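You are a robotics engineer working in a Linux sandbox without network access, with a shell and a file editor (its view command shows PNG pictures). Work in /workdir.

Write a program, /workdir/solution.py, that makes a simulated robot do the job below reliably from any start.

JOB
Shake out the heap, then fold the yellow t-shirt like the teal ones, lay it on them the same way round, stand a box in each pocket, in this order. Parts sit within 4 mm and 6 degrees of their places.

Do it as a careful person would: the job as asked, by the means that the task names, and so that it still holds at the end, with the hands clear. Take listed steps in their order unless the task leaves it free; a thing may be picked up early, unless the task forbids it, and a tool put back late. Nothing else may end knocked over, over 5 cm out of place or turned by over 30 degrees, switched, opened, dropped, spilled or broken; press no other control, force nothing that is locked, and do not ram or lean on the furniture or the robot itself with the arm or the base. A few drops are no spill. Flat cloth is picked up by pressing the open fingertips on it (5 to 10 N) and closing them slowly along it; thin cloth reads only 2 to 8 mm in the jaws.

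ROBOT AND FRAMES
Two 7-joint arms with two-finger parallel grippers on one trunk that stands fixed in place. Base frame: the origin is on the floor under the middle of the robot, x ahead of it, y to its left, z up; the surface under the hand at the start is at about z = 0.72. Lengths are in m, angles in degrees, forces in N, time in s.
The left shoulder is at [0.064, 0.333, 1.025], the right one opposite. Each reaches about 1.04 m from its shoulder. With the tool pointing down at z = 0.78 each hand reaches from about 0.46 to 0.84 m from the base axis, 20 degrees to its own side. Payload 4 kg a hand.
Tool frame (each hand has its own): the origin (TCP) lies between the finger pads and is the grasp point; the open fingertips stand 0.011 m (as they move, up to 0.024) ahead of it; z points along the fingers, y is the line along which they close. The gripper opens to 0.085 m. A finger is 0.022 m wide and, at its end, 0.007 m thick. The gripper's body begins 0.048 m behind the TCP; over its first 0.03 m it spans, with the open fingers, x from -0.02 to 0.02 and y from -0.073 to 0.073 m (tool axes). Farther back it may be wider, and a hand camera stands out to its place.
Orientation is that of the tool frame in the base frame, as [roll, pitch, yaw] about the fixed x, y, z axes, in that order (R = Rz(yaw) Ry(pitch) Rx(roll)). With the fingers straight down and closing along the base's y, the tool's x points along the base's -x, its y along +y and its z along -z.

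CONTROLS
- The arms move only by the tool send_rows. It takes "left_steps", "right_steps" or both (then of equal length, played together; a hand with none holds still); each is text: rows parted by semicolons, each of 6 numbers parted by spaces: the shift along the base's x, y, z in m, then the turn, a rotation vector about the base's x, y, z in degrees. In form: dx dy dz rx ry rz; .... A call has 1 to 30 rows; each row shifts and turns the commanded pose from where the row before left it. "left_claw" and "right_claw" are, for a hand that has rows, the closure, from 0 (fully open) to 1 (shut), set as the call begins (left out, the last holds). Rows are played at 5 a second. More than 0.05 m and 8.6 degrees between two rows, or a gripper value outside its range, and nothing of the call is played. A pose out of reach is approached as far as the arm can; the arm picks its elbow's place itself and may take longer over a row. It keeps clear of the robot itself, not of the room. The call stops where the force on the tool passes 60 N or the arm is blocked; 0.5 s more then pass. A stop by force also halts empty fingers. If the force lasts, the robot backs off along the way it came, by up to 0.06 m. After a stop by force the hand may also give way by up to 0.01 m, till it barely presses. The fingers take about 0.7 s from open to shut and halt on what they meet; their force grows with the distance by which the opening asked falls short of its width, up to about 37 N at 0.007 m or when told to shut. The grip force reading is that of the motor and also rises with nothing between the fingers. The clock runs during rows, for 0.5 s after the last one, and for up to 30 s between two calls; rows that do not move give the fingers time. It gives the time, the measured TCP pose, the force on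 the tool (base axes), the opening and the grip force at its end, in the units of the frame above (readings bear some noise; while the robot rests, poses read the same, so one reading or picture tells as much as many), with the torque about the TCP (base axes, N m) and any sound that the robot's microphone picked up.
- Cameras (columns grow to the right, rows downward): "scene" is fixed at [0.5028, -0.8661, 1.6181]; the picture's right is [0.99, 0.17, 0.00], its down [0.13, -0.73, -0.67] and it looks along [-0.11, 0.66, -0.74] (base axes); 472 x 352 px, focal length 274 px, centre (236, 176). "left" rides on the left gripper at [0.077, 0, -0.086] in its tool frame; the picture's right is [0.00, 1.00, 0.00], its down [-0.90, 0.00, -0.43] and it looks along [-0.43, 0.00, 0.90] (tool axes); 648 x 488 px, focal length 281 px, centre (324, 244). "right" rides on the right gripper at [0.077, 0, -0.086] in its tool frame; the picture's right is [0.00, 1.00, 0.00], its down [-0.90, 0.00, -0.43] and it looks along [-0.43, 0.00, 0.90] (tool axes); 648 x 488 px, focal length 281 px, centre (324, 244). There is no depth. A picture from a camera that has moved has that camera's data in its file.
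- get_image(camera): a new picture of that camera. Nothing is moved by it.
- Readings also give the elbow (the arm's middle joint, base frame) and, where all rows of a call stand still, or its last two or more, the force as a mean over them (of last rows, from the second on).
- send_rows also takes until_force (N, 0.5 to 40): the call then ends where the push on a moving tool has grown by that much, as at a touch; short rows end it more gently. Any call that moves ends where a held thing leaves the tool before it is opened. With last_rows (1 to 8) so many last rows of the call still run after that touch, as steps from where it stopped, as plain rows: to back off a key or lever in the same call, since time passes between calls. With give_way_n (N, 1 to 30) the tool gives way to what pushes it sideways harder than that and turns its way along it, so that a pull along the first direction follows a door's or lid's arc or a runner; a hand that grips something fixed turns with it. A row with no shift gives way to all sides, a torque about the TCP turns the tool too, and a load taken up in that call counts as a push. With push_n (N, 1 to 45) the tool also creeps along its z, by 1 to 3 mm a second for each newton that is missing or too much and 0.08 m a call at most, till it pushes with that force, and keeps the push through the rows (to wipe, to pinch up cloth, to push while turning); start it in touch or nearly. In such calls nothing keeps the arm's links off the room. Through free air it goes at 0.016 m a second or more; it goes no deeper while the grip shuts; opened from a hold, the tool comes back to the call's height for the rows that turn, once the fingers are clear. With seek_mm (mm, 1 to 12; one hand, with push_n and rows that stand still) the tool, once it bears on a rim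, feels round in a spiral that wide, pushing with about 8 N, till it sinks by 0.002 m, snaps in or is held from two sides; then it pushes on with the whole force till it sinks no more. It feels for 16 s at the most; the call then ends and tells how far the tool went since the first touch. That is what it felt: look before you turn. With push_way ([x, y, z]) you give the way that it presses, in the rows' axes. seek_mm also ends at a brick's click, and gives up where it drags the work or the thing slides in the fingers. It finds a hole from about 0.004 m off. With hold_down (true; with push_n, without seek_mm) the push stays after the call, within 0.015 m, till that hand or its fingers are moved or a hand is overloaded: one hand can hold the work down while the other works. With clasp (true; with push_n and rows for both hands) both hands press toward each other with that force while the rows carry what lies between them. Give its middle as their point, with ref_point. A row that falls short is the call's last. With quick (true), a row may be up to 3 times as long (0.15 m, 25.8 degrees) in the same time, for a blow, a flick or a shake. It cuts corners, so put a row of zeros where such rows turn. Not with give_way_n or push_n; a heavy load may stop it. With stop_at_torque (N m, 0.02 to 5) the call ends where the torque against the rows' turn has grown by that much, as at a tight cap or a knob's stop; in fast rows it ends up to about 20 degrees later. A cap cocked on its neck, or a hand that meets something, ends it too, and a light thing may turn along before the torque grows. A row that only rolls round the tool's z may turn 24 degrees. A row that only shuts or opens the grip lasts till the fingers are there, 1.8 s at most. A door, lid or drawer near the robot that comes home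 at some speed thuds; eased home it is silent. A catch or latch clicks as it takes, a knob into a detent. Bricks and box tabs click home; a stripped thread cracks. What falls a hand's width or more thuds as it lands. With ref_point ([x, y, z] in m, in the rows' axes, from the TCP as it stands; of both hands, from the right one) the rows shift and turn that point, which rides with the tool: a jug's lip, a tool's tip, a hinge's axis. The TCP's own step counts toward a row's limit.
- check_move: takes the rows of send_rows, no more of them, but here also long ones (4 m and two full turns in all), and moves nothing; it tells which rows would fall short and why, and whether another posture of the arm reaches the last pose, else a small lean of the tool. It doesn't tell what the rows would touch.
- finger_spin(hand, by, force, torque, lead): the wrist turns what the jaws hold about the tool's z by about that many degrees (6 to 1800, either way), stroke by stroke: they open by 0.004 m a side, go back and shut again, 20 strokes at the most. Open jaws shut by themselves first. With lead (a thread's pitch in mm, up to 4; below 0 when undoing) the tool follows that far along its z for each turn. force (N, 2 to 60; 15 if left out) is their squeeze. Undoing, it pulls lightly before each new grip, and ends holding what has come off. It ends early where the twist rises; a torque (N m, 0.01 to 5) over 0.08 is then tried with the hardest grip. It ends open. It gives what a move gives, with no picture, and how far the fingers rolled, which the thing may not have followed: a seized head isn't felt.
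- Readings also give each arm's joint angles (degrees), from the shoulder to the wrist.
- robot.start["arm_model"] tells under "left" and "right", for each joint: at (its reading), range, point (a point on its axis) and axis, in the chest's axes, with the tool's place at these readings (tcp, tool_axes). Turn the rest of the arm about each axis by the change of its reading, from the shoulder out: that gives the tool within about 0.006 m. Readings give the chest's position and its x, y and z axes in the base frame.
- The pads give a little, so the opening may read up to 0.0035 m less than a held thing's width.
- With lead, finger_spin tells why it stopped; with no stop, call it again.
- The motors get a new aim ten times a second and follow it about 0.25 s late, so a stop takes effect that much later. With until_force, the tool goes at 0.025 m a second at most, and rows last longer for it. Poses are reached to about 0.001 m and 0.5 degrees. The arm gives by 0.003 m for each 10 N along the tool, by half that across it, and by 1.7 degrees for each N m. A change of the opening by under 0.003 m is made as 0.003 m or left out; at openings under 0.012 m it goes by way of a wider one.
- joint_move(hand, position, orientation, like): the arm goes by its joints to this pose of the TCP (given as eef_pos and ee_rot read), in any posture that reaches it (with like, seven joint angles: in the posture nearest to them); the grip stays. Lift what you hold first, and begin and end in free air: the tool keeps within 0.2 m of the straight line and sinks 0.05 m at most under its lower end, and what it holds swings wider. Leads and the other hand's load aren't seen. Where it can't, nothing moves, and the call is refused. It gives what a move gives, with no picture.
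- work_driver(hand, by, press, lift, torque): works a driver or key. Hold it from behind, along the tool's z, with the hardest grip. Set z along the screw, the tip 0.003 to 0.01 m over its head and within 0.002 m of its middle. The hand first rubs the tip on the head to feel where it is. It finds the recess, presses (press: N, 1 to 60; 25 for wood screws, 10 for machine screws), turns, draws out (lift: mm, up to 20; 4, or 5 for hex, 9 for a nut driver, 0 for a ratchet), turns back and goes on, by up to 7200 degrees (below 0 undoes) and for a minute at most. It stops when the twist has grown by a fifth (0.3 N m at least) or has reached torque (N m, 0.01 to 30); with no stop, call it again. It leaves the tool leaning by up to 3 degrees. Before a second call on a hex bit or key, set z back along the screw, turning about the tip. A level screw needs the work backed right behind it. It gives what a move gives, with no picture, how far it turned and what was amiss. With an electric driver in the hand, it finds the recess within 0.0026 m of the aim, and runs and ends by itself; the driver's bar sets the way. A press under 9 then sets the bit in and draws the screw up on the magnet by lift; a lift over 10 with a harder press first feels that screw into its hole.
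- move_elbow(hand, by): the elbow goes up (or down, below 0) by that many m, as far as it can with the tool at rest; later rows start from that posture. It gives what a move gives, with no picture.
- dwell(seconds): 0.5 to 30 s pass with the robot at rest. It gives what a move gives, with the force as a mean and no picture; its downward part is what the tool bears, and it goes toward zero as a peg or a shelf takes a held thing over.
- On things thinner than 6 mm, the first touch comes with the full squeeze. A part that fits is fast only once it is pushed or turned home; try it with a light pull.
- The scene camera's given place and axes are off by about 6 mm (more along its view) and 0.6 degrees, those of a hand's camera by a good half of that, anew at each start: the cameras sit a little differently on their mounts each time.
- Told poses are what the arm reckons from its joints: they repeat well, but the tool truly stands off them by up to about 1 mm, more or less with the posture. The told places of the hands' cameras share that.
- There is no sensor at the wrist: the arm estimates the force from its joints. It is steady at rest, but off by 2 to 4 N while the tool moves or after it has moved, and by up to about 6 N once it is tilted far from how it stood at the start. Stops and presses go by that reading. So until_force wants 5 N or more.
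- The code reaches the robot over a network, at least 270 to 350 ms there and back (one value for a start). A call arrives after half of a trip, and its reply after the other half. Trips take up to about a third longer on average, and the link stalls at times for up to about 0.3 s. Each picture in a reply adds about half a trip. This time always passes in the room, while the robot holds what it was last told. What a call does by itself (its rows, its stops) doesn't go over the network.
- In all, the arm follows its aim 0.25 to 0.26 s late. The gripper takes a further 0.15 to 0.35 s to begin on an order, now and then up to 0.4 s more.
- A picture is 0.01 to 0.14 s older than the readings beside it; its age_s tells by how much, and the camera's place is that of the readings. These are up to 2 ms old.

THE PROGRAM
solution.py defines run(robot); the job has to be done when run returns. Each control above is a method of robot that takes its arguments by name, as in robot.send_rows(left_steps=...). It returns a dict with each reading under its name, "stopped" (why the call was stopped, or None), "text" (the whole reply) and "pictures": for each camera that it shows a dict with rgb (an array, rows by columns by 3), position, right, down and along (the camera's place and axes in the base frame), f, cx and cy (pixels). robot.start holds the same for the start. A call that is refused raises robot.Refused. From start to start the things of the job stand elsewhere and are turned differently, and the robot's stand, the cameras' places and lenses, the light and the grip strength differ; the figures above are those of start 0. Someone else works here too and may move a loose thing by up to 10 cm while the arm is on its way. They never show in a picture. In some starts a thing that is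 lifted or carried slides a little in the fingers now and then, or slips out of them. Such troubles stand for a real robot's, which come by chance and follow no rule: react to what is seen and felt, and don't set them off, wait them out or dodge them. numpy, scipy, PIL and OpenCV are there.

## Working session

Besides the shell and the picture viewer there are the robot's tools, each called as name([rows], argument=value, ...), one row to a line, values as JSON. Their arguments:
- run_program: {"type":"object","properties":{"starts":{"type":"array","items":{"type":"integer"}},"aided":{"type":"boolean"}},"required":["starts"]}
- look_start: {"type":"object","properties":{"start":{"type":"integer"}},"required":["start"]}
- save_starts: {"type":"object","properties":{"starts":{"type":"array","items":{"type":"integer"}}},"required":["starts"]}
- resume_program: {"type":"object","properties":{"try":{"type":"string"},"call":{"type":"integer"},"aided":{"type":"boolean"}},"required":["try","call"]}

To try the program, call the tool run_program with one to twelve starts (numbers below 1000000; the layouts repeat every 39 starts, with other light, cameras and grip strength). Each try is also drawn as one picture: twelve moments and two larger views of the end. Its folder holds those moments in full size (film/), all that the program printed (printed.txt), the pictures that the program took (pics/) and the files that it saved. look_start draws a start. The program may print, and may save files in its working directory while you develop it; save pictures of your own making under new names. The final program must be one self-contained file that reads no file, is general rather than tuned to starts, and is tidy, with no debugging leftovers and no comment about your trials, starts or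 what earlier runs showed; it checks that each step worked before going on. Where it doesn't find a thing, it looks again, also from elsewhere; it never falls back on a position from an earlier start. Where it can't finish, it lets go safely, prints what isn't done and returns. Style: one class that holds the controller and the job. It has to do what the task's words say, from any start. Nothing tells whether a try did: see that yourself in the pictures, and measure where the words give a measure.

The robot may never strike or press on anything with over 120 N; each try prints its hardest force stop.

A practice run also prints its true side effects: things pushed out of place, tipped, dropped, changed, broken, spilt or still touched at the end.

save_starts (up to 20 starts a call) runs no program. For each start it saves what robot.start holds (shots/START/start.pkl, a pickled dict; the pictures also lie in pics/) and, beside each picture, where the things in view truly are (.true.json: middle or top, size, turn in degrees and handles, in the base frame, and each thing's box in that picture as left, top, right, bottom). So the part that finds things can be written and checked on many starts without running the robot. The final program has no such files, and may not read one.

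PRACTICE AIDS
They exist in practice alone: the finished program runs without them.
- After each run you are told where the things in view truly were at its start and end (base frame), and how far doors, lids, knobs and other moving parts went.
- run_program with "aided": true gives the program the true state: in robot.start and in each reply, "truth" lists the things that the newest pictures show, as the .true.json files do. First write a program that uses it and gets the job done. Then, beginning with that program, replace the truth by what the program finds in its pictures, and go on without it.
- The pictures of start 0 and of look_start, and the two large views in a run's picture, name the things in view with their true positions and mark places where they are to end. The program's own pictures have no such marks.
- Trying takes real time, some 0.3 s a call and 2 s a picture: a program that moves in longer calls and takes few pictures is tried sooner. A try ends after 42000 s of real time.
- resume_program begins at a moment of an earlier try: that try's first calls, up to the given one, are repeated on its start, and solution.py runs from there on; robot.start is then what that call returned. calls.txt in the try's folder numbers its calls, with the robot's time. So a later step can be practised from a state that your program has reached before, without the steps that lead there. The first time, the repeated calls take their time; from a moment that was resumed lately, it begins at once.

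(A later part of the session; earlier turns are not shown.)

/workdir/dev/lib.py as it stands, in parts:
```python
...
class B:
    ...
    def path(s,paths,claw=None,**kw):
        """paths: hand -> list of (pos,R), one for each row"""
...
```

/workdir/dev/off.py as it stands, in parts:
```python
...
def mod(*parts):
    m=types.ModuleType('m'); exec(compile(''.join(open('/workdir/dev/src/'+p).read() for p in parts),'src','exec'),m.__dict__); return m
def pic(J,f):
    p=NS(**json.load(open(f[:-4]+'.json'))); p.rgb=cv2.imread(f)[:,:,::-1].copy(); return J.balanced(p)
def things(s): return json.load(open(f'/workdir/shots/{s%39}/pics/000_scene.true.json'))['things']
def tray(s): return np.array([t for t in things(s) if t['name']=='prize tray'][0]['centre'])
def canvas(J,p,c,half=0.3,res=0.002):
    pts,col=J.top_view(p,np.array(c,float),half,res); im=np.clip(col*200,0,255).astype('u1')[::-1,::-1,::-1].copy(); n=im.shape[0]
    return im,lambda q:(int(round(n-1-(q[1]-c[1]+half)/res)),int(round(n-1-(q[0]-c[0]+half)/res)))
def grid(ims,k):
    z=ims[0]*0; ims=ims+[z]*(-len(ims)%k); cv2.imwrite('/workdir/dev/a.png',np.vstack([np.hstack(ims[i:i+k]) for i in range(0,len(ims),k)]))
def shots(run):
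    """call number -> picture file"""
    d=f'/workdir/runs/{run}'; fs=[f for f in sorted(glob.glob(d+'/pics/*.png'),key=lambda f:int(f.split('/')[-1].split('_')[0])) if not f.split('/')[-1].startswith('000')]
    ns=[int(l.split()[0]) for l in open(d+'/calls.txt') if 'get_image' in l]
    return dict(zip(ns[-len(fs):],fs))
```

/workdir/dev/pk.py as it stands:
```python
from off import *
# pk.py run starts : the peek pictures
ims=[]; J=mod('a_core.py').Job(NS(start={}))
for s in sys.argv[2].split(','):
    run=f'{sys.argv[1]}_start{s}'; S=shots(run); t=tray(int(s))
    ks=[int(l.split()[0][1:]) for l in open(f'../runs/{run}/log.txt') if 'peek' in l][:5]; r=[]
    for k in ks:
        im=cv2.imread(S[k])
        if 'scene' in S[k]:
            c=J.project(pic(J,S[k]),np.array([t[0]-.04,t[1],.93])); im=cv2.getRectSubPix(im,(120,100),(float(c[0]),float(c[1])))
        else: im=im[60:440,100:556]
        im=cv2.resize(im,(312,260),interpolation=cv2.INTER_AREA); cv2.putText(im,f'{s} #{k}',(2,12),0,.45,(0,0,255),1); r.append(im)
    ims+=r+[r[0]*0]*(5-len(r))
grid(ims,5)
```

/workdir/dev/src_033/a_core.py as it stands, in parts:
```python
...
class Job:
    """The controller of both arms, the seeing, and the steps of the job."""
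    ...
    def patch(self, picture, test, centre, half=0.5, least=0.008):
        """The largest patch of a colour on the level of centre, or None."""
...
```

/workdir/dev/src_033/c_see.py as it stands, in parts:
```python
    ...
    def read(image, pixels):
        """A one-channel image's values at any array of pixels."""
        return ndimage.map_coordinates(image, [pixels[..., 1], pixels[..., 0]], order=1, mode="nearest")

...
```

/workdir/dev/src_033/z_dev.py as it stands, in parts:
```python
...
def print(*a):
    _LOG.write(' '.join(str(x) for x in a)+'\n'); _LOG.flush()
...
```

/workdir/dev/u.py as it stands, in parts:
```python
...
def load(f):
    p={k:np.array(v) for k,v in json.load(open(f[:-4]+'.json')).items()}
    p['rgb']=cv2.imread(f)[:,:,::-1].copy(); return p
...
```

View /workdir/dev/a1.png

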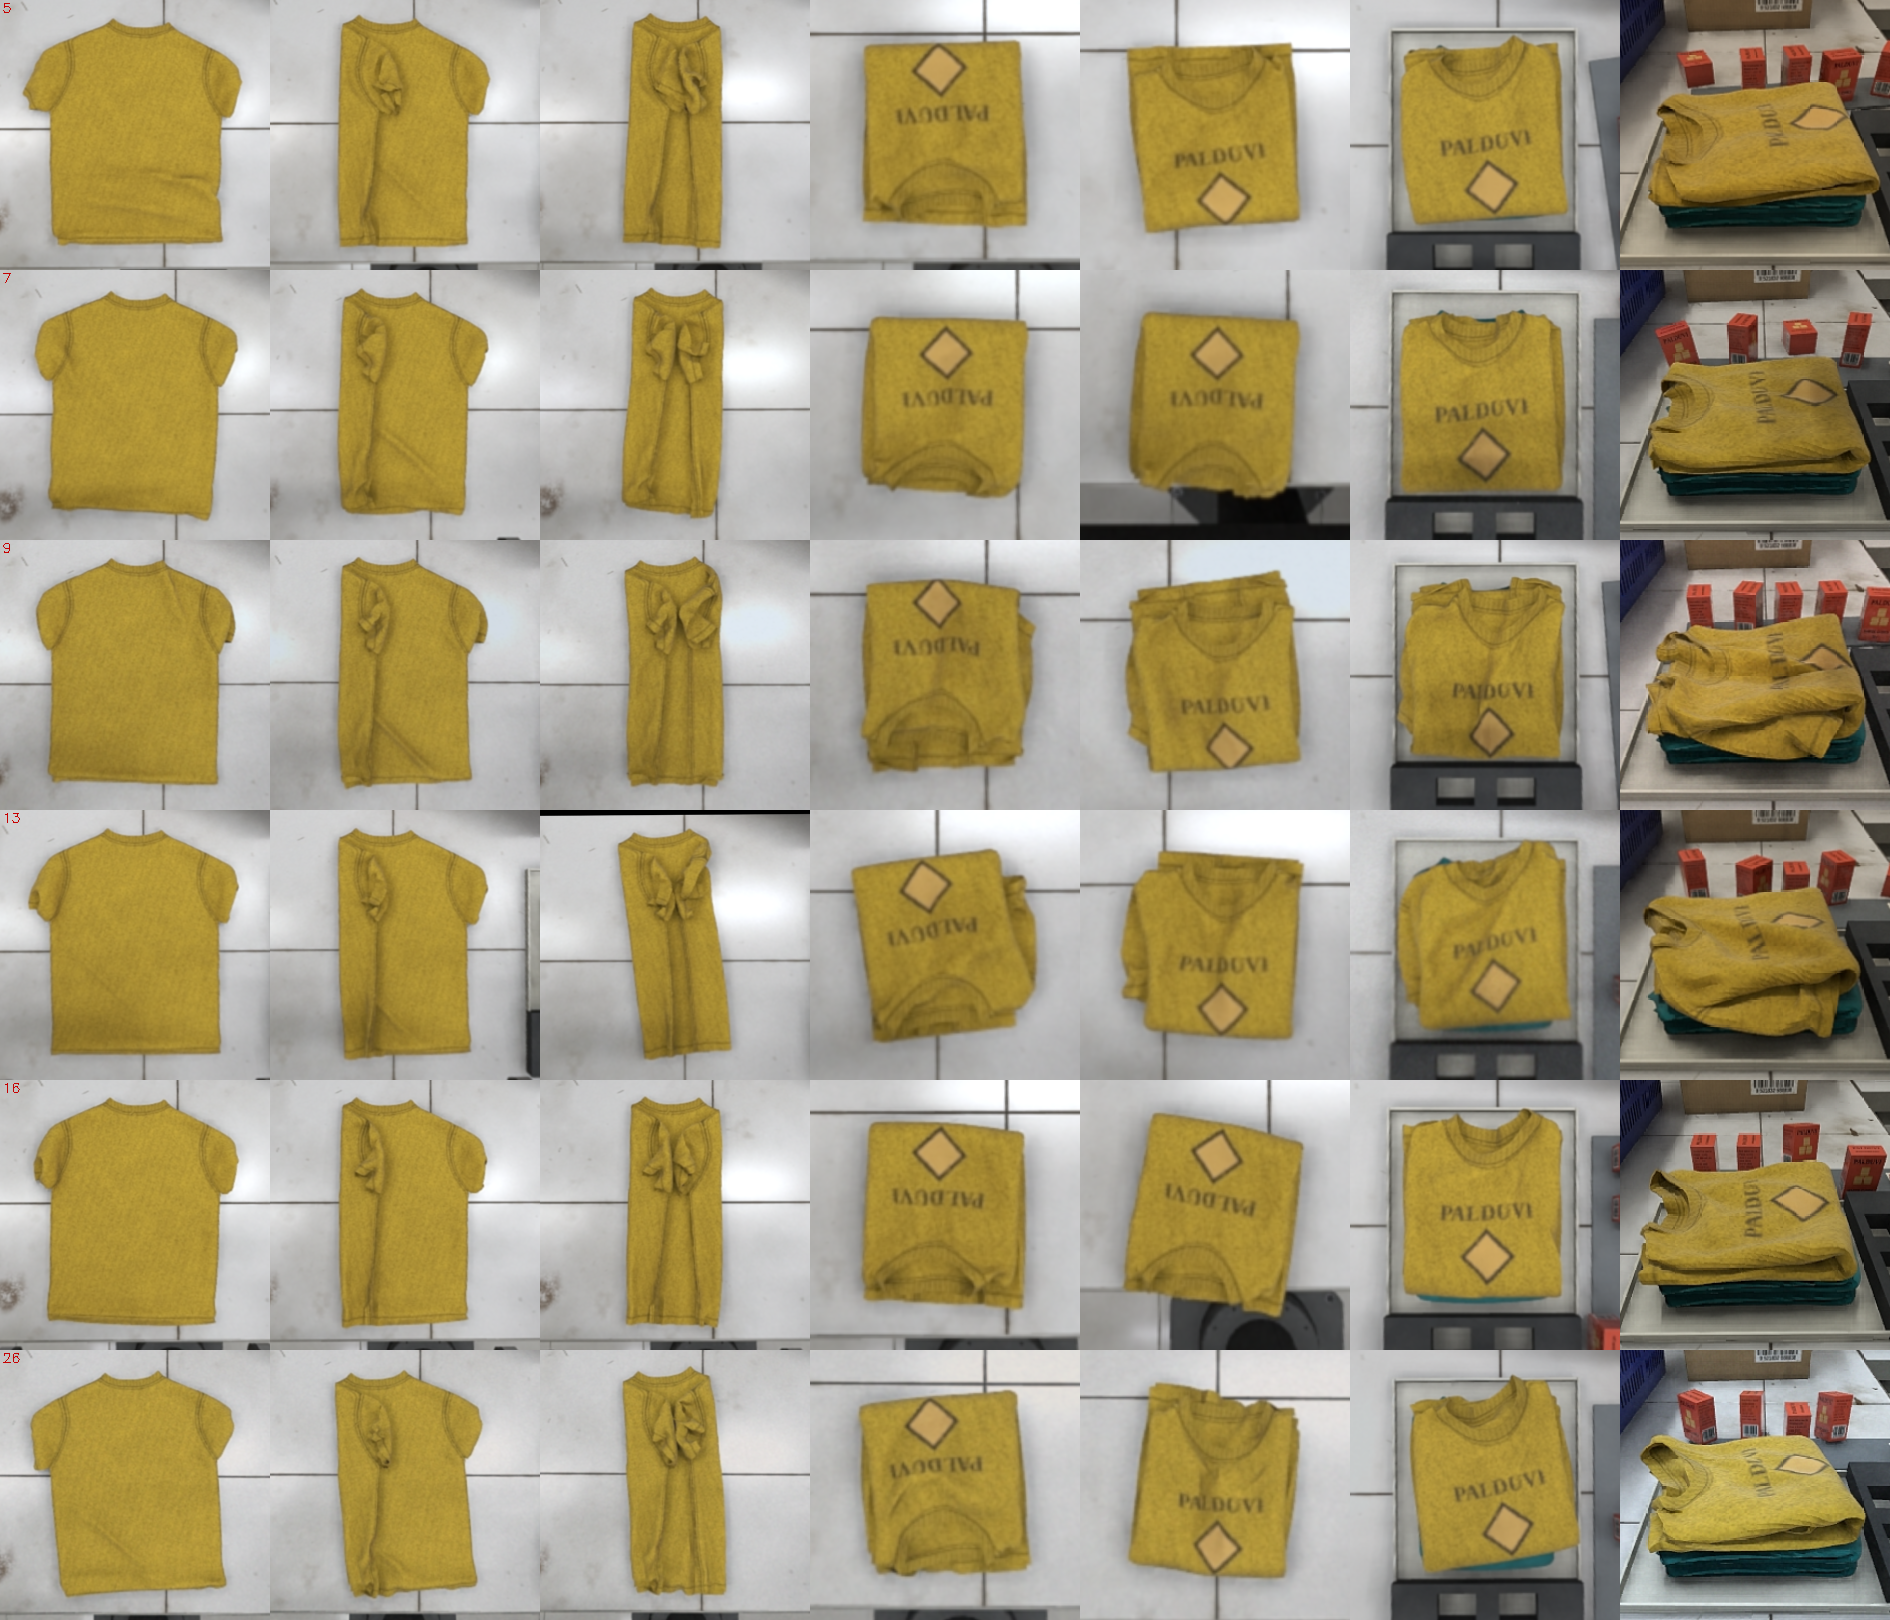

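View /workdir/dev/a2.png

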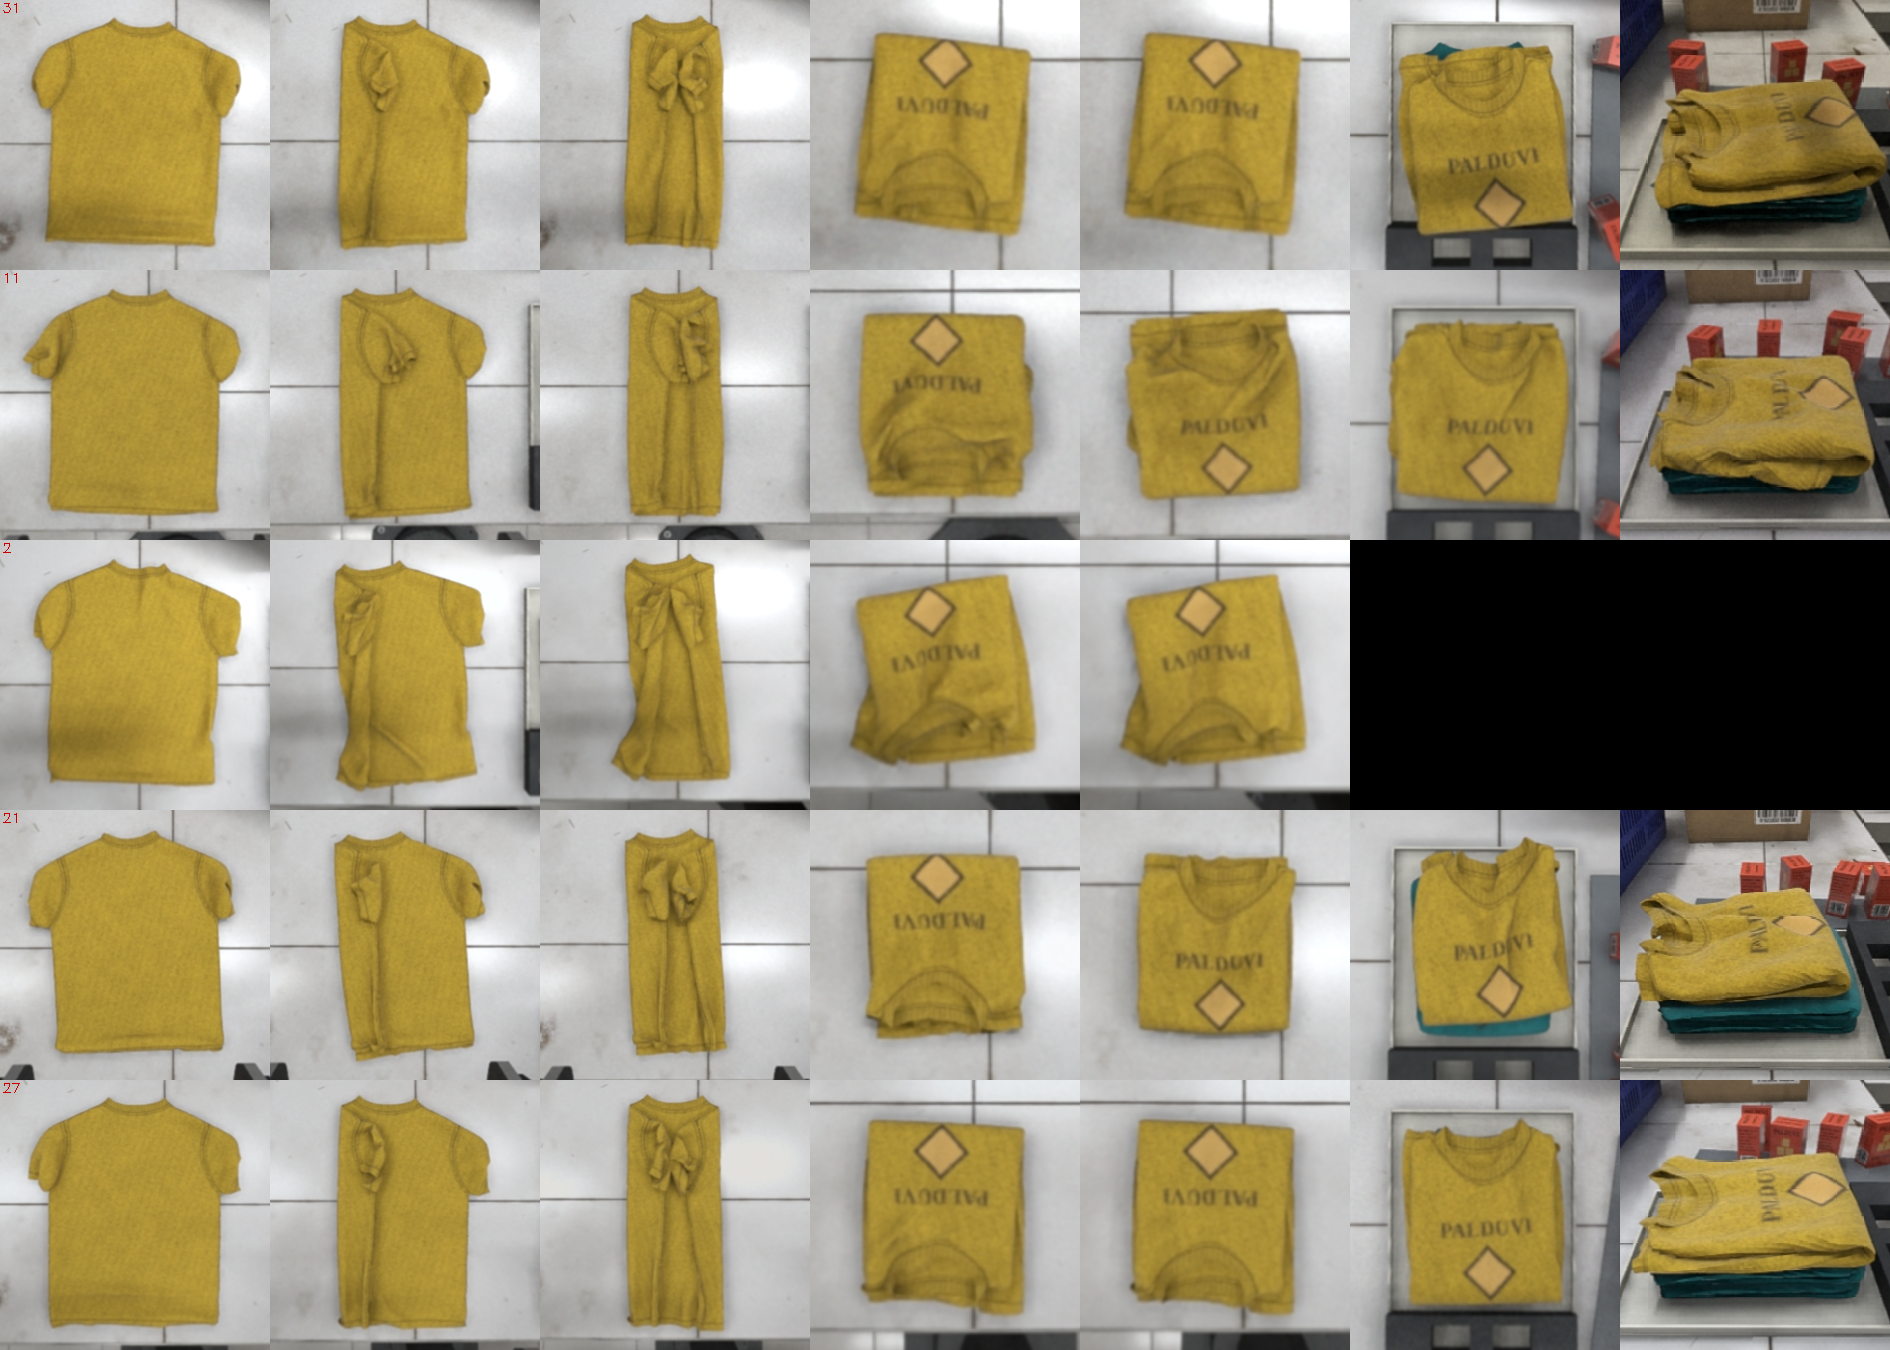

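```bash
cd /workdir/dev; cat off.py; cat > sv.py <<'E'
from off import *
# sv.py run starts : sleeve close-ups flat, side1, side2
J=mod('a_core.py').Job(NS(start={})); ims=[]; n=300
for s in sys.argv[2].split(','):
    run=f'{sys.argv[1]}_start{s}'; S=shots(run); t=tray(int(s)); L=open(f'../runs/{run}/log.txt').read().split('\n')
    near=lambda k,c='':S[min((q for q in S if c in S[q]),key=lambda q:abs(q-k))]
    ks=[int(l.split()[0][1:]) for l in L if ' u+ ' in l][1:3]
    for k in ks:
        p=pic(J,near(k,'left')); sh=J.patch(p,J.is_yellow,np.array([t[0]+0.05,t[1]+0.45,0.728]),0.7)
        top=sh.points[sh.points[:,0]>sh.points[:,0].max()-.2]; c=np.array([top[:,0].max()-.1,top[:,1].max()-.095,.73])
        im=cv2.resize(canvas(J,p,c,.12,.12/n)[0],(n,n),interpolation=cv2.INTER_AREA); im=cv2.convertScaleAbs(im,alpha=1.8,beta=-110); cv2.putText(im,s,(2,12),0,.45,(0,0,200),1); ims.append(im)
grid(ims,6)
E
python3 sv.py 033 5,7,9,13,16,26,31,11,2,21,27; cp a.png a1.png; python3 pk.py 033 26,21,13,16,27
```

```text
import sys,types,json,glob,cv2,numpy as np
from types import SimpleNamespace as NS
def mod(*parts):
    m=types.ModuleType('m'); exec(compile(''.join(open('/workdir/dev/src/'+p).read() for p in parts),'src','exec'),m.__dict__); return m
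def pic(J,f):
    p=NS(**json.load(open(f[:-4]+'.json'))); p.rgb=cv2.imread(f)[:,:,::-1].copy(); return J.balanced(p)
def things(s): return json.load(open(f'/workdir/shots/{s%39}/pics/000_scene.true.json'))['things']
def tray(s): return np.array([t for t in things(s) if t['name']=='prize tray'][0]['centre'])
def canvas(J,p,c,half=0.3,res=0.002):
    pts,col=J.top_view(p,np.array(c,float),half,res); im=np.clip(col*200,0,255).astype('u1')[::-1,::-1,::-1].copy(); n=im.shape[0]
    return im,lambda q:(int(round(n-1-(q[1]-c[1]+half)/res)),int(round(n-1-(q[0]-c[0]+half)/res)))
def grid(ims,k):
    z=ims[0]*0; ims=ims+[z]*(-len(ims)%k); cv2.imwrite('/workdir/dev/a.png',np.vstack([np.hstack(ims[i:i+k]) for i in range(0,len(ims),k)]))
def shots(run):
    """call number -> picture file"""
    d=f'/workdir/runs/{run}'; fs=[f for f in sorted(glob.glob(d+'/pics/*.png'),key=lambda f:int(f.split('/')[-1].split('_')[0])) if not f.split('/')[-1].startswith('000')]
    ns=[int(l.split()[0]) for l in open(d+'/calls.txt') if 'get_image' in l]
    return dict(zip(ns[-len(fs):],fs))
```

View /workdir/dev/a1.png

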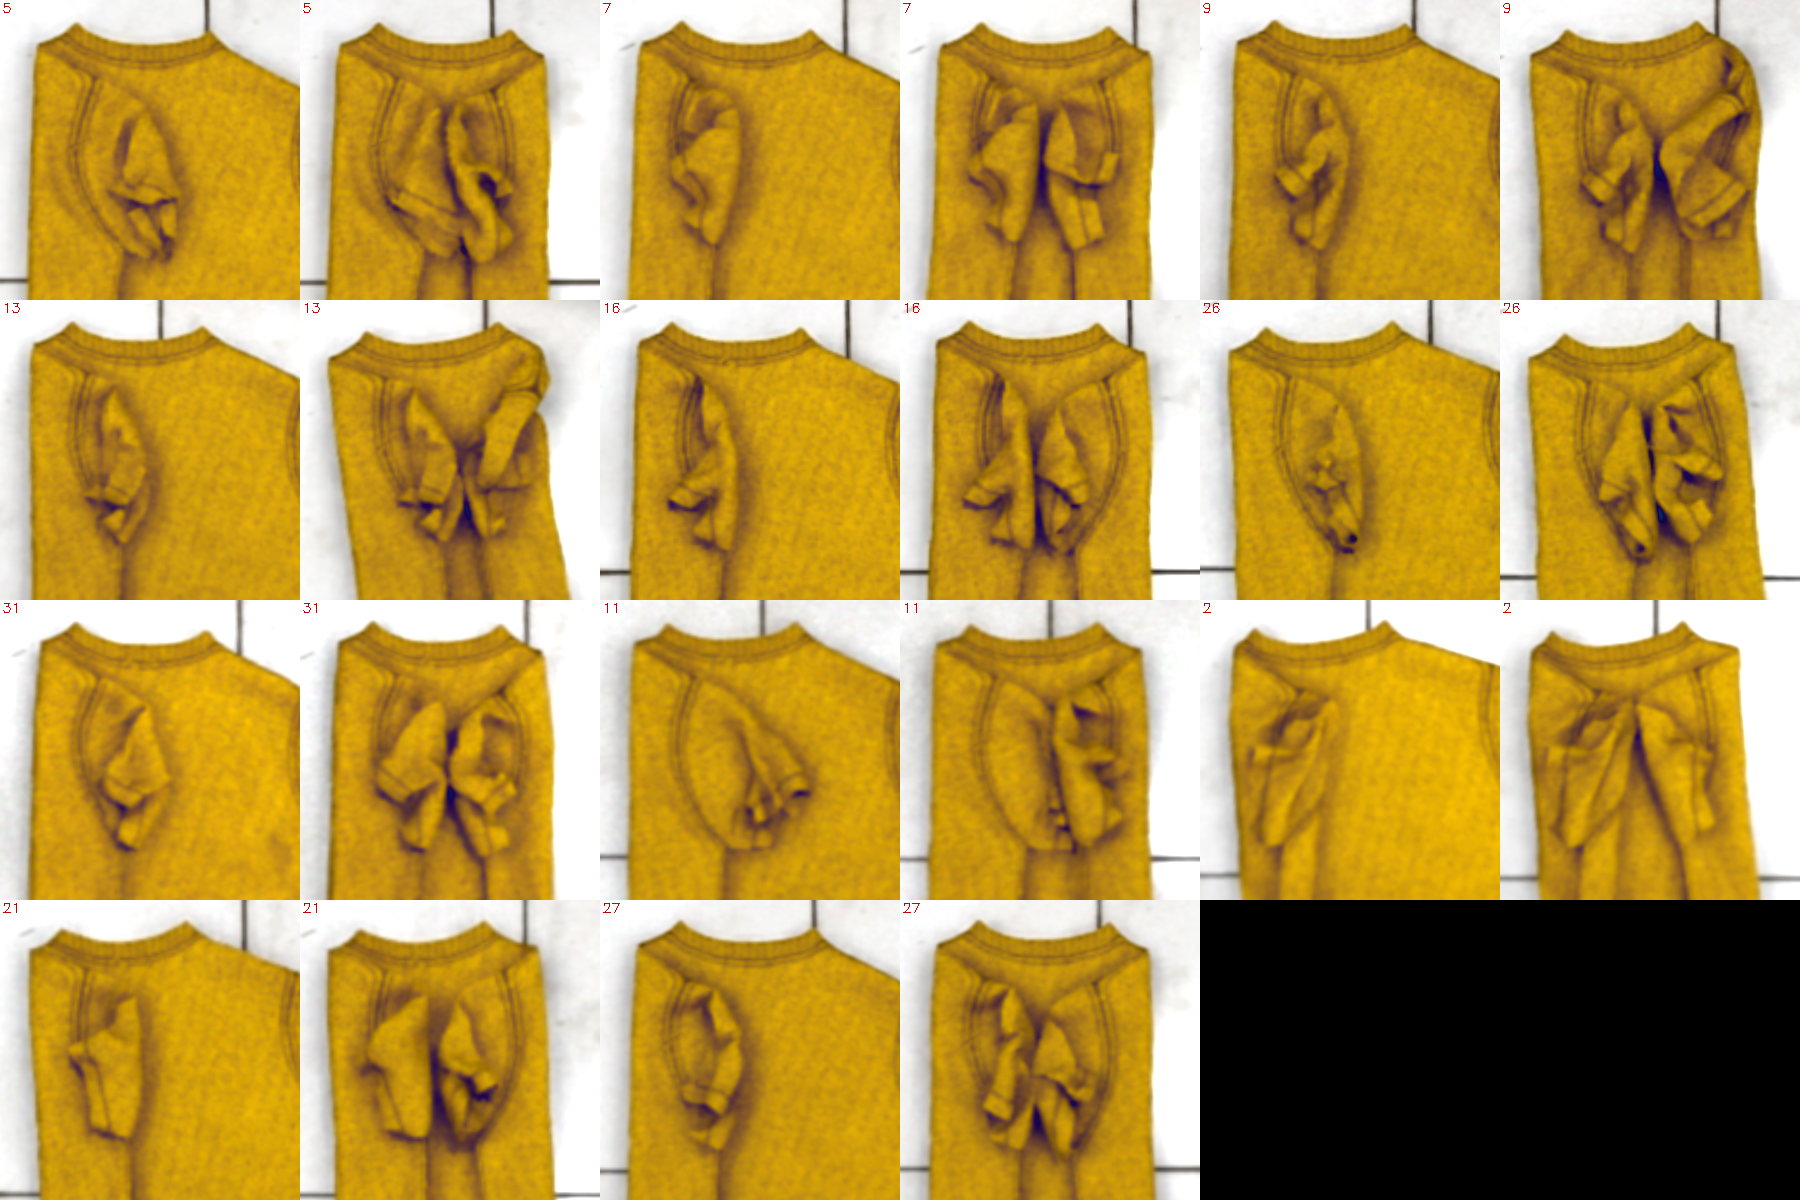

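View /workdir/dev/a.png

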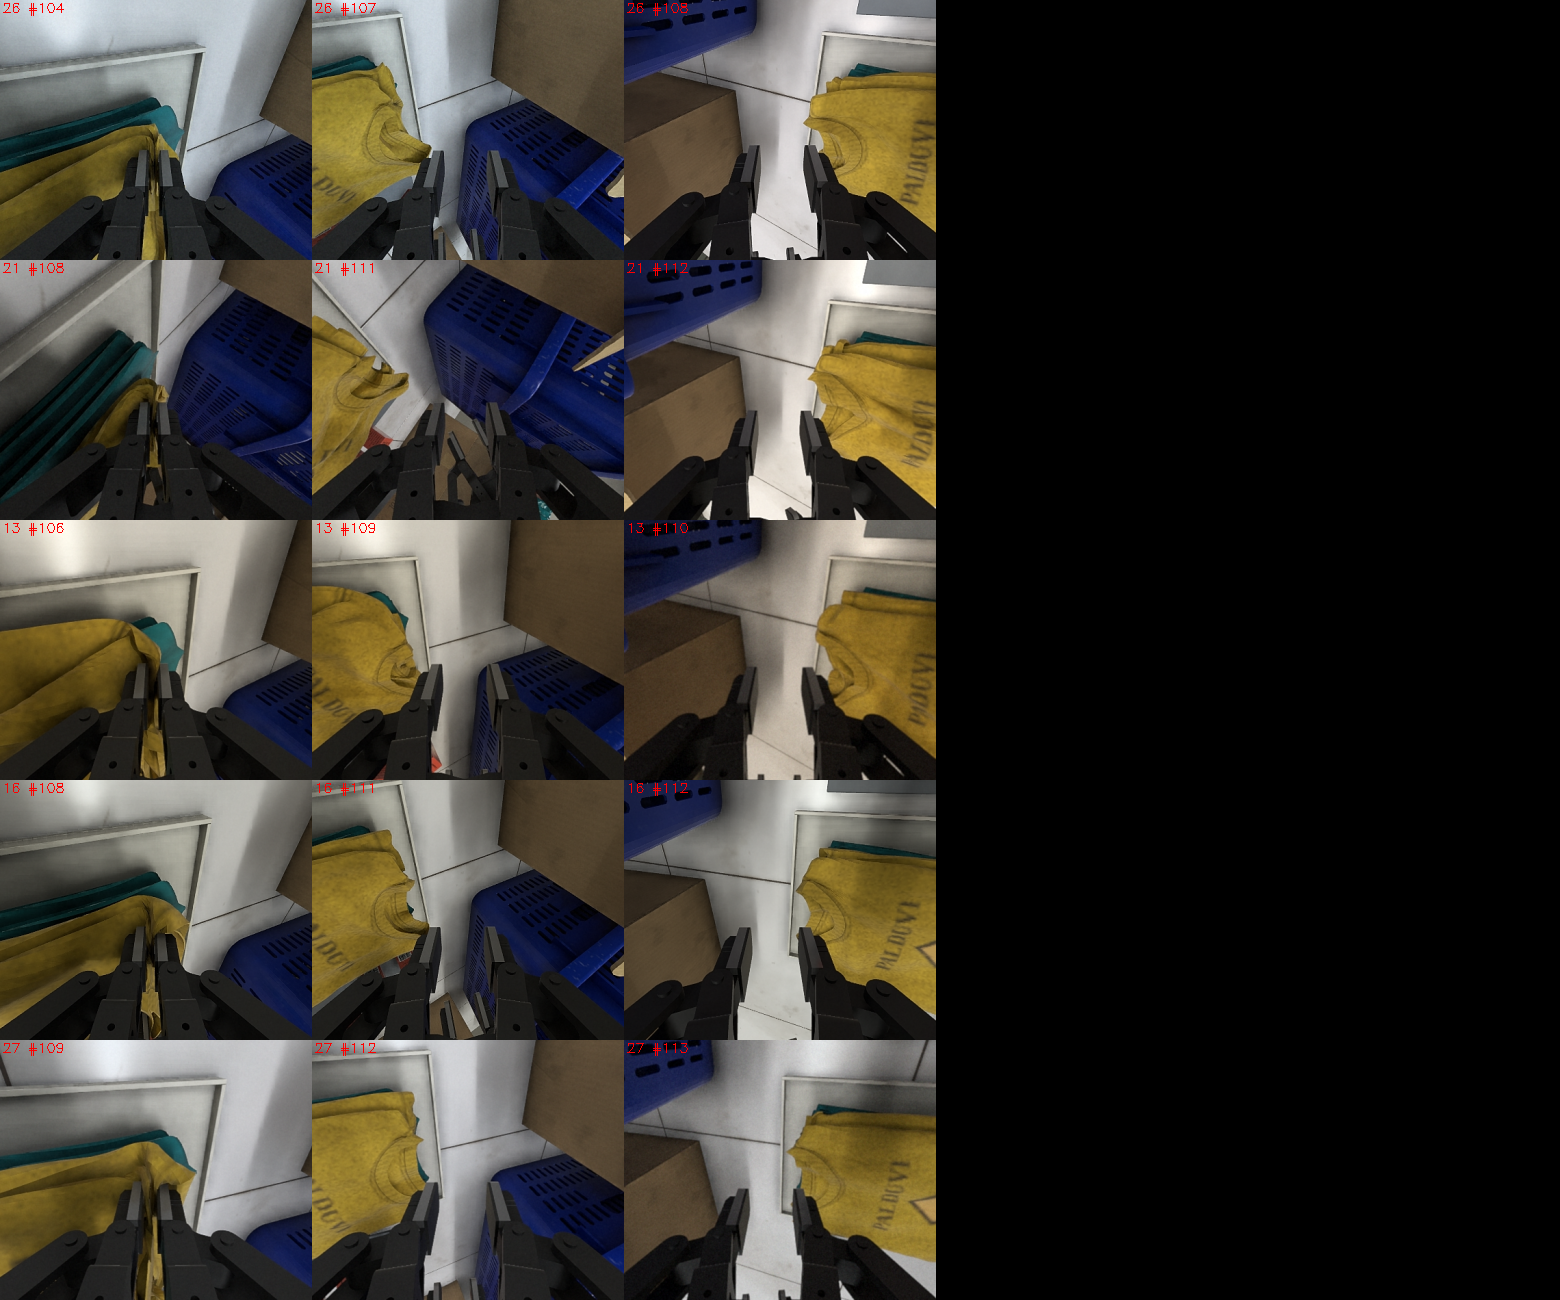

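```bash
cd /workdir; sed -n '/#49 t=134/,/#63 t=172/p' runs/033_start12/log.txt | cut -c1-230; echo; sed -n '/#61 t=168 flat/,/#94/p' runs/033_start2/log.txt | cut -c1-230 | grep -v pic; grep -h " spin" runs/033_start*/log.txt | cut -c1-60; grep -E "^ *27[2-7] " runs/033_start7/calls.txt | cut -c1-420; python3 - <<'E'
import json
for s in (7,):
  for t in json.load(open(f'/workdir/shots/{s}/pics/000_scene.true.json'))['things']:
    if 'wafer cube box' not in t['name']: print(t['name'],t['centre'],t.get('size'),t.get('yaw'))
E
cd dev; python3 st.py 033 12 1 5 330
```

```text
#49 t=134 state ['drag', 'ends'] area=0.104 up=False neck=0.0011 miss=0.009 skew=0.00 cover=0.759 reach=-0.253 0.236
#50 t=138 press | l [343, 337, 745, -90, 0, 0] F[1, 2, 5] gap 0.0353 j[-2, 11, -99, 7] | r [340, 55, 746, 89, 0, 0] F[-1, -1, 3] gap 0.0350 j[18, -23, -125, 36]
#52 t=146 pinched | l [343, 337, 756, -90, 0, 0] F[1, 2, 0] gap 0.0046 j[-3, 11, -99, 9] | r [340, 54, 757, 89, 0, 0] F[-1, 0, 0] gap 0.0030 j[19, -22, -125, 37]
#54 t=151 stretch | l [288, 331, 1213, -90, 18, 0] F[0, -3, 1] gap 0.0046 j[-4, -4, -83, 90] | r [292, 14, 1215, 90, -6, 12] F[1, 4, 1] gap 0.0030 j[25, -5, -141, 90]
#56 t=156 hanging | l [288, 328, 1213, -90, 18, 0] F[1, -2, 2] gap 0.0046 j[-5, -4, -83, 90] | r [292, 15, 1216, 90, -6, 12] F[0, 2, 0] gap 0.0030 j[22, -5, -142, 90]
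  #61 pic left open 0.37 top 0.785 mid [0.429, 0.003, 0.74] size [0.382 0.112] neck [0.46, 0.185, 0.722] [[0.428, -0.21, 0.751], [0.512, 0.163, 0.722], [0.407, 0.202, 0.735], [0.396, -0.22, 0.751]]
  #63 pic left open 0.37 top 0.785 mid [0.429, 0.003, 0.74] size [0.382 0.112] neck [0.46, 0.185, 0.722] [[0.428, -0.21, 0.751], [0.512, 0.163, 0.722], [0.407, 0.202, 0.735], [0.396, -0.22, 0.751]]
#63 t=172 state ['drag', 'ends', 'hem'] area=0.053 up=None 

#61 t=168 flat lack=0.006 bent=-0.003
#61 t=168 v -0.002 0.424 u+ [157, 157, 159, 158, 157, 171, 195, 190, 161] u- [161, 159, 154, 160, 161, 185, 198, 199, 175]
#63 t=180 press | l [640, 486, 747, 177, 0, -3] F[-1, 1, 4] gap 0.0348 j[-30, 32, -3, 51] | r [340, 454, 747, -123, 0, -36] F[0, 2, 2] gap 0.0356 j[10, 6, -25, 22]
#65 t=185 pinched | l [639, 486, 756, 177, 0, -3] F[0, 0, -2] gap 0.0024 j[-31, 32, -3, 52] | r [340, 455, 758, -123, 0, -36] F[2, 1, -2] gap 0.0032 j[10, 6, -25, 23]
#71 t=201 v -0.046 0.392 u+ [81, 78, 64, 71, 86, 90, 96, 101, 102, 99] u- [143, 178, 169, 158, 157, 152, 182, 182, 175, 85]
#73 t=214 press | l [316, 159, 745, -176, 0, 0] F[0, -1, 5] gap 0.0351 j[-4, 14, -52, 11] | r [628, 148, 747, -176, 0, -15] F[0, 1, 3] gap 0.0351 j[1, 11, -45, 54]
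#75 t=219 pinched | l [316, 158, 755, -176, 0, 0] F[0, 0, 0] gap 0.0024 j[-5, 13, -51, 14] | r [628, 147, 757, -176, 0, -15] F[1, -1, -2] gap 0.0041 j[0, 11, -45, 55]
reset left [-27.  29. -64.  52.  28. 111. -23.]
#82 t=236 v -0.005 0.425 u+ [117, 129, 100, 80, 85, 86, 85, 85, 84] u- [88, 89, 89, 87, 86, 84, 83, 83, 83]
#83 t=244 press | l [678, 394, 747, -84, 0, 6] F[0, -1, 4] gap 0.0348 j[25, -32, -68, 60] | r [674, 243, 749, 65, 3, 30] F[1, 1, -1] gap 0.0356 j[14, -39, -135, 49]
#85 t=248 pinched | l [677, 394, 757, -84, 0, 6] F[-1, 0, 0] gap 0.0024 j[25, -32, -68, 61] | r [674, 242, 759, 66, 3, 30] F[0, 1, -2] gap 0.0024 j[14, -38, -136, 50]
#86 t=252 half | l [306, 392, 764, -85, 3, 15] F[2, -2, 2] gap 0.0024 j[8, -63, 0, 22] | r [316, 242, 764, 126, -15, -3] F[1, 2, 0] gap 0.0024 j[22, -11, -118, 36]
#90 t=260 v 0.000 0.208 u+ [115, 108, 89, 94] u- [94, 94, 93, 88]
#91 t=271 spin [0.4, -0.2, 5.6]
#93 t=269 spin [1.4, 1.2, 9.8]
#95 t=273 spin [-1.1, -0.9, 4.9]
#91 t=260 spin [0.1, -2.2, 7.3]
#91 t=250 spin [-0.4, 0.4, 8.3]
#95 t=280 spin [-2.2, -0.1, 7.7]
#96 t=275 spin [-0.5, 0.8, 9.9]
#91 t=263 spin [0.5, -0.7, 8.1]
#95 t=273 spin [0.9, -1.0, 9.3]
#93 t=262 spin [0.3, 0.9, 3.9]
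272 672.8 s send_rows
273 673.2 s get_image
274 678.2 s send_rows
275 679.7 s send_rows
276 682.0 s send_rows
277 685.3 s send_rows
yellow t-shirt [0.708, 0.423, 0.752] None None
cubes board [0.45, -0.575, 0.723] [0.1, 0.34, 0.006] -90.0
folded teal t-shirt [0.517, -0.378, 0.755] [0.189, 0.229, 0.021] -90.0
folded teal t-shirt [0.52, -0.382, 0.734] [0.189, 0.229, 0.021] -90.0
prize tray [0.46, -0.38, 0.733] [0.25, 0.39, 0.026] -90.0
strawberry wafer multipack [0.801, -0.606, 0.977] [0.187, 0.065, 0.088] 87.0
pandan wafer multipack [0.801, -0.609, 0.889] [0.187, 0.065, 0.088] 87.0
left full carton flap [0.534, -0.905, 1.122] None None
near empty carton flap [0.779, -0.285, 1.004] None None
strawberry wafer multipack [0.867, -0.608, 0.977] [0.187, 0.065, 0.088] 87.0
strawberry wafer multipack [0.867, -0.615, 0.889] [0.187, 0.065, 0.088] 87.0
```

View /workdir/dev/a.png

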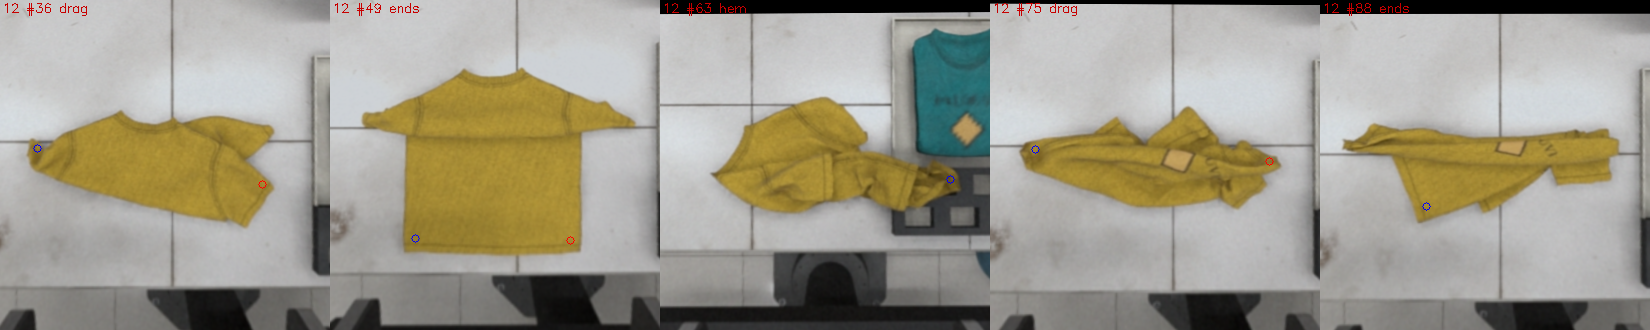

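```bash
cd /workdir/dev; python3 - <<'E'
from off import *
for s in range(39):
    t=tray(s); T=things(s)
    mp=[np.round(np.array(q['centre'])-[t[0],t[1],0],3).tolist() for q in T if 'multipack' in q['name'] and q['centre'][1]<t[1]][:1]
    fl=[(q['name'][:9],np.round(np.array(q['centre'])-[t[0],t[1],0],2).tolist()) for q in T if 'flap' in q['name'] and 'full' in q['name']][:1]
    bd=[np.round(np.array(q['centre'][:2])-t[:2],2).tolist() for q in T if 'board' in q['name']]
    bx=[(*np.round((np.array(q['centre'][:2])-t[:2])*100).astype(int).tolist(),'L' if q.get('tilt',0)>45 else '') for q in T if q['name']=='wafer cube box']
    print(s,t[:2].tolist(),mp,bd,' '.join('%d,%d%s'%b for b in bx))
E
python3 - <<'E'
import sys; sys.path.insert(0,'/workdir/dev')
from off import *
S=shots('033_start7'); ks=[k for k in S if 260<k<275]; print(ks)
ims=[cv2.imread(S[k]) for k in ks[-4:]]; grid(ims,2)
E
```

```text
0 [0.46, -0.33] [[0.341, -0.226, 0.977]] [[-0.01, -0.2]] -16,-18 -6,-24 -8,-17 6,-20 15,-26
1 [0.56, -0.28] [] [[-0.01, -0.19]] -17,-19 -7,-19 -1,-25 8,-21 13,-19
2 [0.46, -0.08] [[0.341, -0.226, 0.977]] [[0.01, -0.2], [0.48, -0.12]] -14,-20 -5,-20 1,-20 8,-21 15,-21
3 [0.51, -0.28] [] [[-0.0, -0.2]] -17,-20 -6,-20 0,-24 11,-18 14,-26
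4 [0.51, -0.23] [[0.341, -0.229, 0.889]] [[-0.03, -0.2]] -18,-25 -10,-20 -1,-23 4,-17 13,-24
5 [0.56, -0.28] [[0.341, -0.226, 0.977]] [[-0.01, -0.21]] -15,-23 -7,-20 0,-21 6,-20 16,-29L
6 [0.41, -0.38] [[0.341, -0.226, 0.977]] [[-0.01, -0.22]] -15,-22 -7,-20 0,-22 7,-25 13,-22
7 [0.46, -0.38] [[0.341, -0.226, 0.977]] [[-0.01, -0.19]] -19,-19 -10,-23 8,-23 -2,-30L 18,-20
8 [0.46, -0.28] [[0.341, -0.226, 0.977]] [[-0.01, -0.19]] -14,-19 -7,-19 -2,-22 9,-18 12,-26
9 [0.46, -0.28] [[0.341, -0.229, 0.889]] [[0.0, -0.22]] -13,-20 -6,-22 1,-22 7,-22 14,-21
10 [0.56, -0.28] [[0.341, -0.226, 0.977]] [[-0.01, -0.19]] -17,-18 -8,-22 0,-19 7,-22 14,-30L
11 [0.61, -0.23] [] [[-0.03, -0.2]] -16,-20 -8,-17 -8,-25 4,-20 13,-18
12 [0.51, -0.23] [[0.341, -0.229, 0.889]] [[-0.01, -0.19]] -14,-19 -7,-19 -1,-17 -3,-30L 7,-18
13 [0.46, -0.23] [[0.341, -0.226, 0.977]] [[-0.01, -0.19]] -20,-29L -7,-24 0,-19 6,-22 15,-24
14 [0.51, -0.33] [] [[-0.01, -0.2]] -16,-23 -9,-20 4,-24 7,-16 13,-20
15 [0.56, -0.28] [] [[-0.01, -0.19]] -19,-17 -7,-19 0,-19 6,-19 13,-24
16 [0.56, -0.33] [] [[-0.01, -0.2]] -19,-20 -10,-15 -2,-25 6,-20 13,-20
17 [0.51, -0.23] [[0.341, -0.226, 0.977]] [[-0.02, -0.21]] -20,-22 -11,-22 -1,-19 5,-26 15,-22
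18 [0.56, -0.28] [] [[-0.01, -0.19]] -17,-18 -7,-19 -1,-30L -2,-17 8,-21
19 [0.51, -0.23] [[0.341, -0.226, 0.977]] [[0.01, -0.21]] -14,-21 -5,-21 1,-21 7,-18 13,-25
20 [0.46, -0.23] [[0.341, -0.226, 0.977]] [[-0.01, -0.19]] -15,-26 -6,-26 1,-19 -6,-18 14,-22
21 [0.46, -0.58] [] [[-0.01, -0.2]] -14,-20 -15,-30L 0,-22 6,-20 -8,-20
22 [0.56, -0.28] [] [[-0.01, -0.19]] -18,-16 8,-16 -4,-18 -15,-24 15,-24
23 [0.51, -0.23] [[0.341, -0.226, 0.977]] [[-0.01, -0.2]] -2,-17 -17,-18 0,-25 9,-18 15,-24
24 [0.56, -0.38] [] [[-0.01, -0.19]] -15,-30L -2,-30L 0,-18 6,-19 13,-23
25 [0.51, -0.33] [[0.341, -0.226, 0.977]] [[-0.02, -0.2]] -16,-17 -9,-24 14,-19 5,-20 12,-25
26 [0.51, -0.38] [] [[-0.01, -0.19]] -19,-17 -7,-25 0,-19 6,-26 15,-24
27 [0.51, -0.28] [[0.341, -0.226, 0.977]] [[-0.01, -0.21]] -14,-23 -6,-23 0,-21 6,-22 5,-29
28 [0.51, -0.28] [[0.341, -0.226, 0.977]] [[-0.01, -0.19]] -14,-19 -7,-23 0,-19 14,-17 15,-24
29 [0.51, -0.23] [[0.341, -0.226, 0.977]] [[-0.01, -0.19]] -19,-20 -10,-21 0,-19 6,-19 15,-20
30 [0.46, -0.33] [[0.341, -0.228, 0.889]] [[-0.01, -0.2]] -15,-22 -7,-20 2,-18 9,-17 -3,-30L
31 [0.41, -0.38] [[0.341, -0.226, 0.977]] [[-0.0, -0.2]] 15,-17 -6,-17 -17,-18 1,-24 16,-24
32 [0.56, -0.18] [] [[-0.02, -0.2]] -9,-19 -8,-25 -1,-20 6,-23 16,-18
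33 [0.51, -0.23] [[0.341, -0.229, 0.889]] [[0.0, -0.21]] -18,-21 -6,-21 1,-18 5,-25 16,-21
34 [0.51, -0.23] [[0.341, -0.226, 0.977]] [[-0.01, -0.19]] -13,-30L -7,-19 -2,-23 6,-19 17,-18
35 [0.46, -0.28] [[0.341, -0.229, 0.889]] [[-0.01, -0.19]] -17,-23 -2,-17 -1,-24 6,-17 17,-24
36 [0.51, -0.33] [[0.341, -0.226, 0.977]] [[-0.02, -0.21]] -19,-19 -8,-20 -1,-25 5,-21 16,-19
37 [0.41, -0.38] [[0.341, -0.226, 0.977]] [[-0.01, -0.19]] -15,-22 12,-16 0,-23 -6,-16 15,-22
38 [0.46, -0.28] [[0.341, -0.226, 0.977]] [[-0.01, -0.19]] -14,-19 -4,-22 4,-18 6,-26 16,-26
[261, 263, 265, 267, 269, 271, 273]
```

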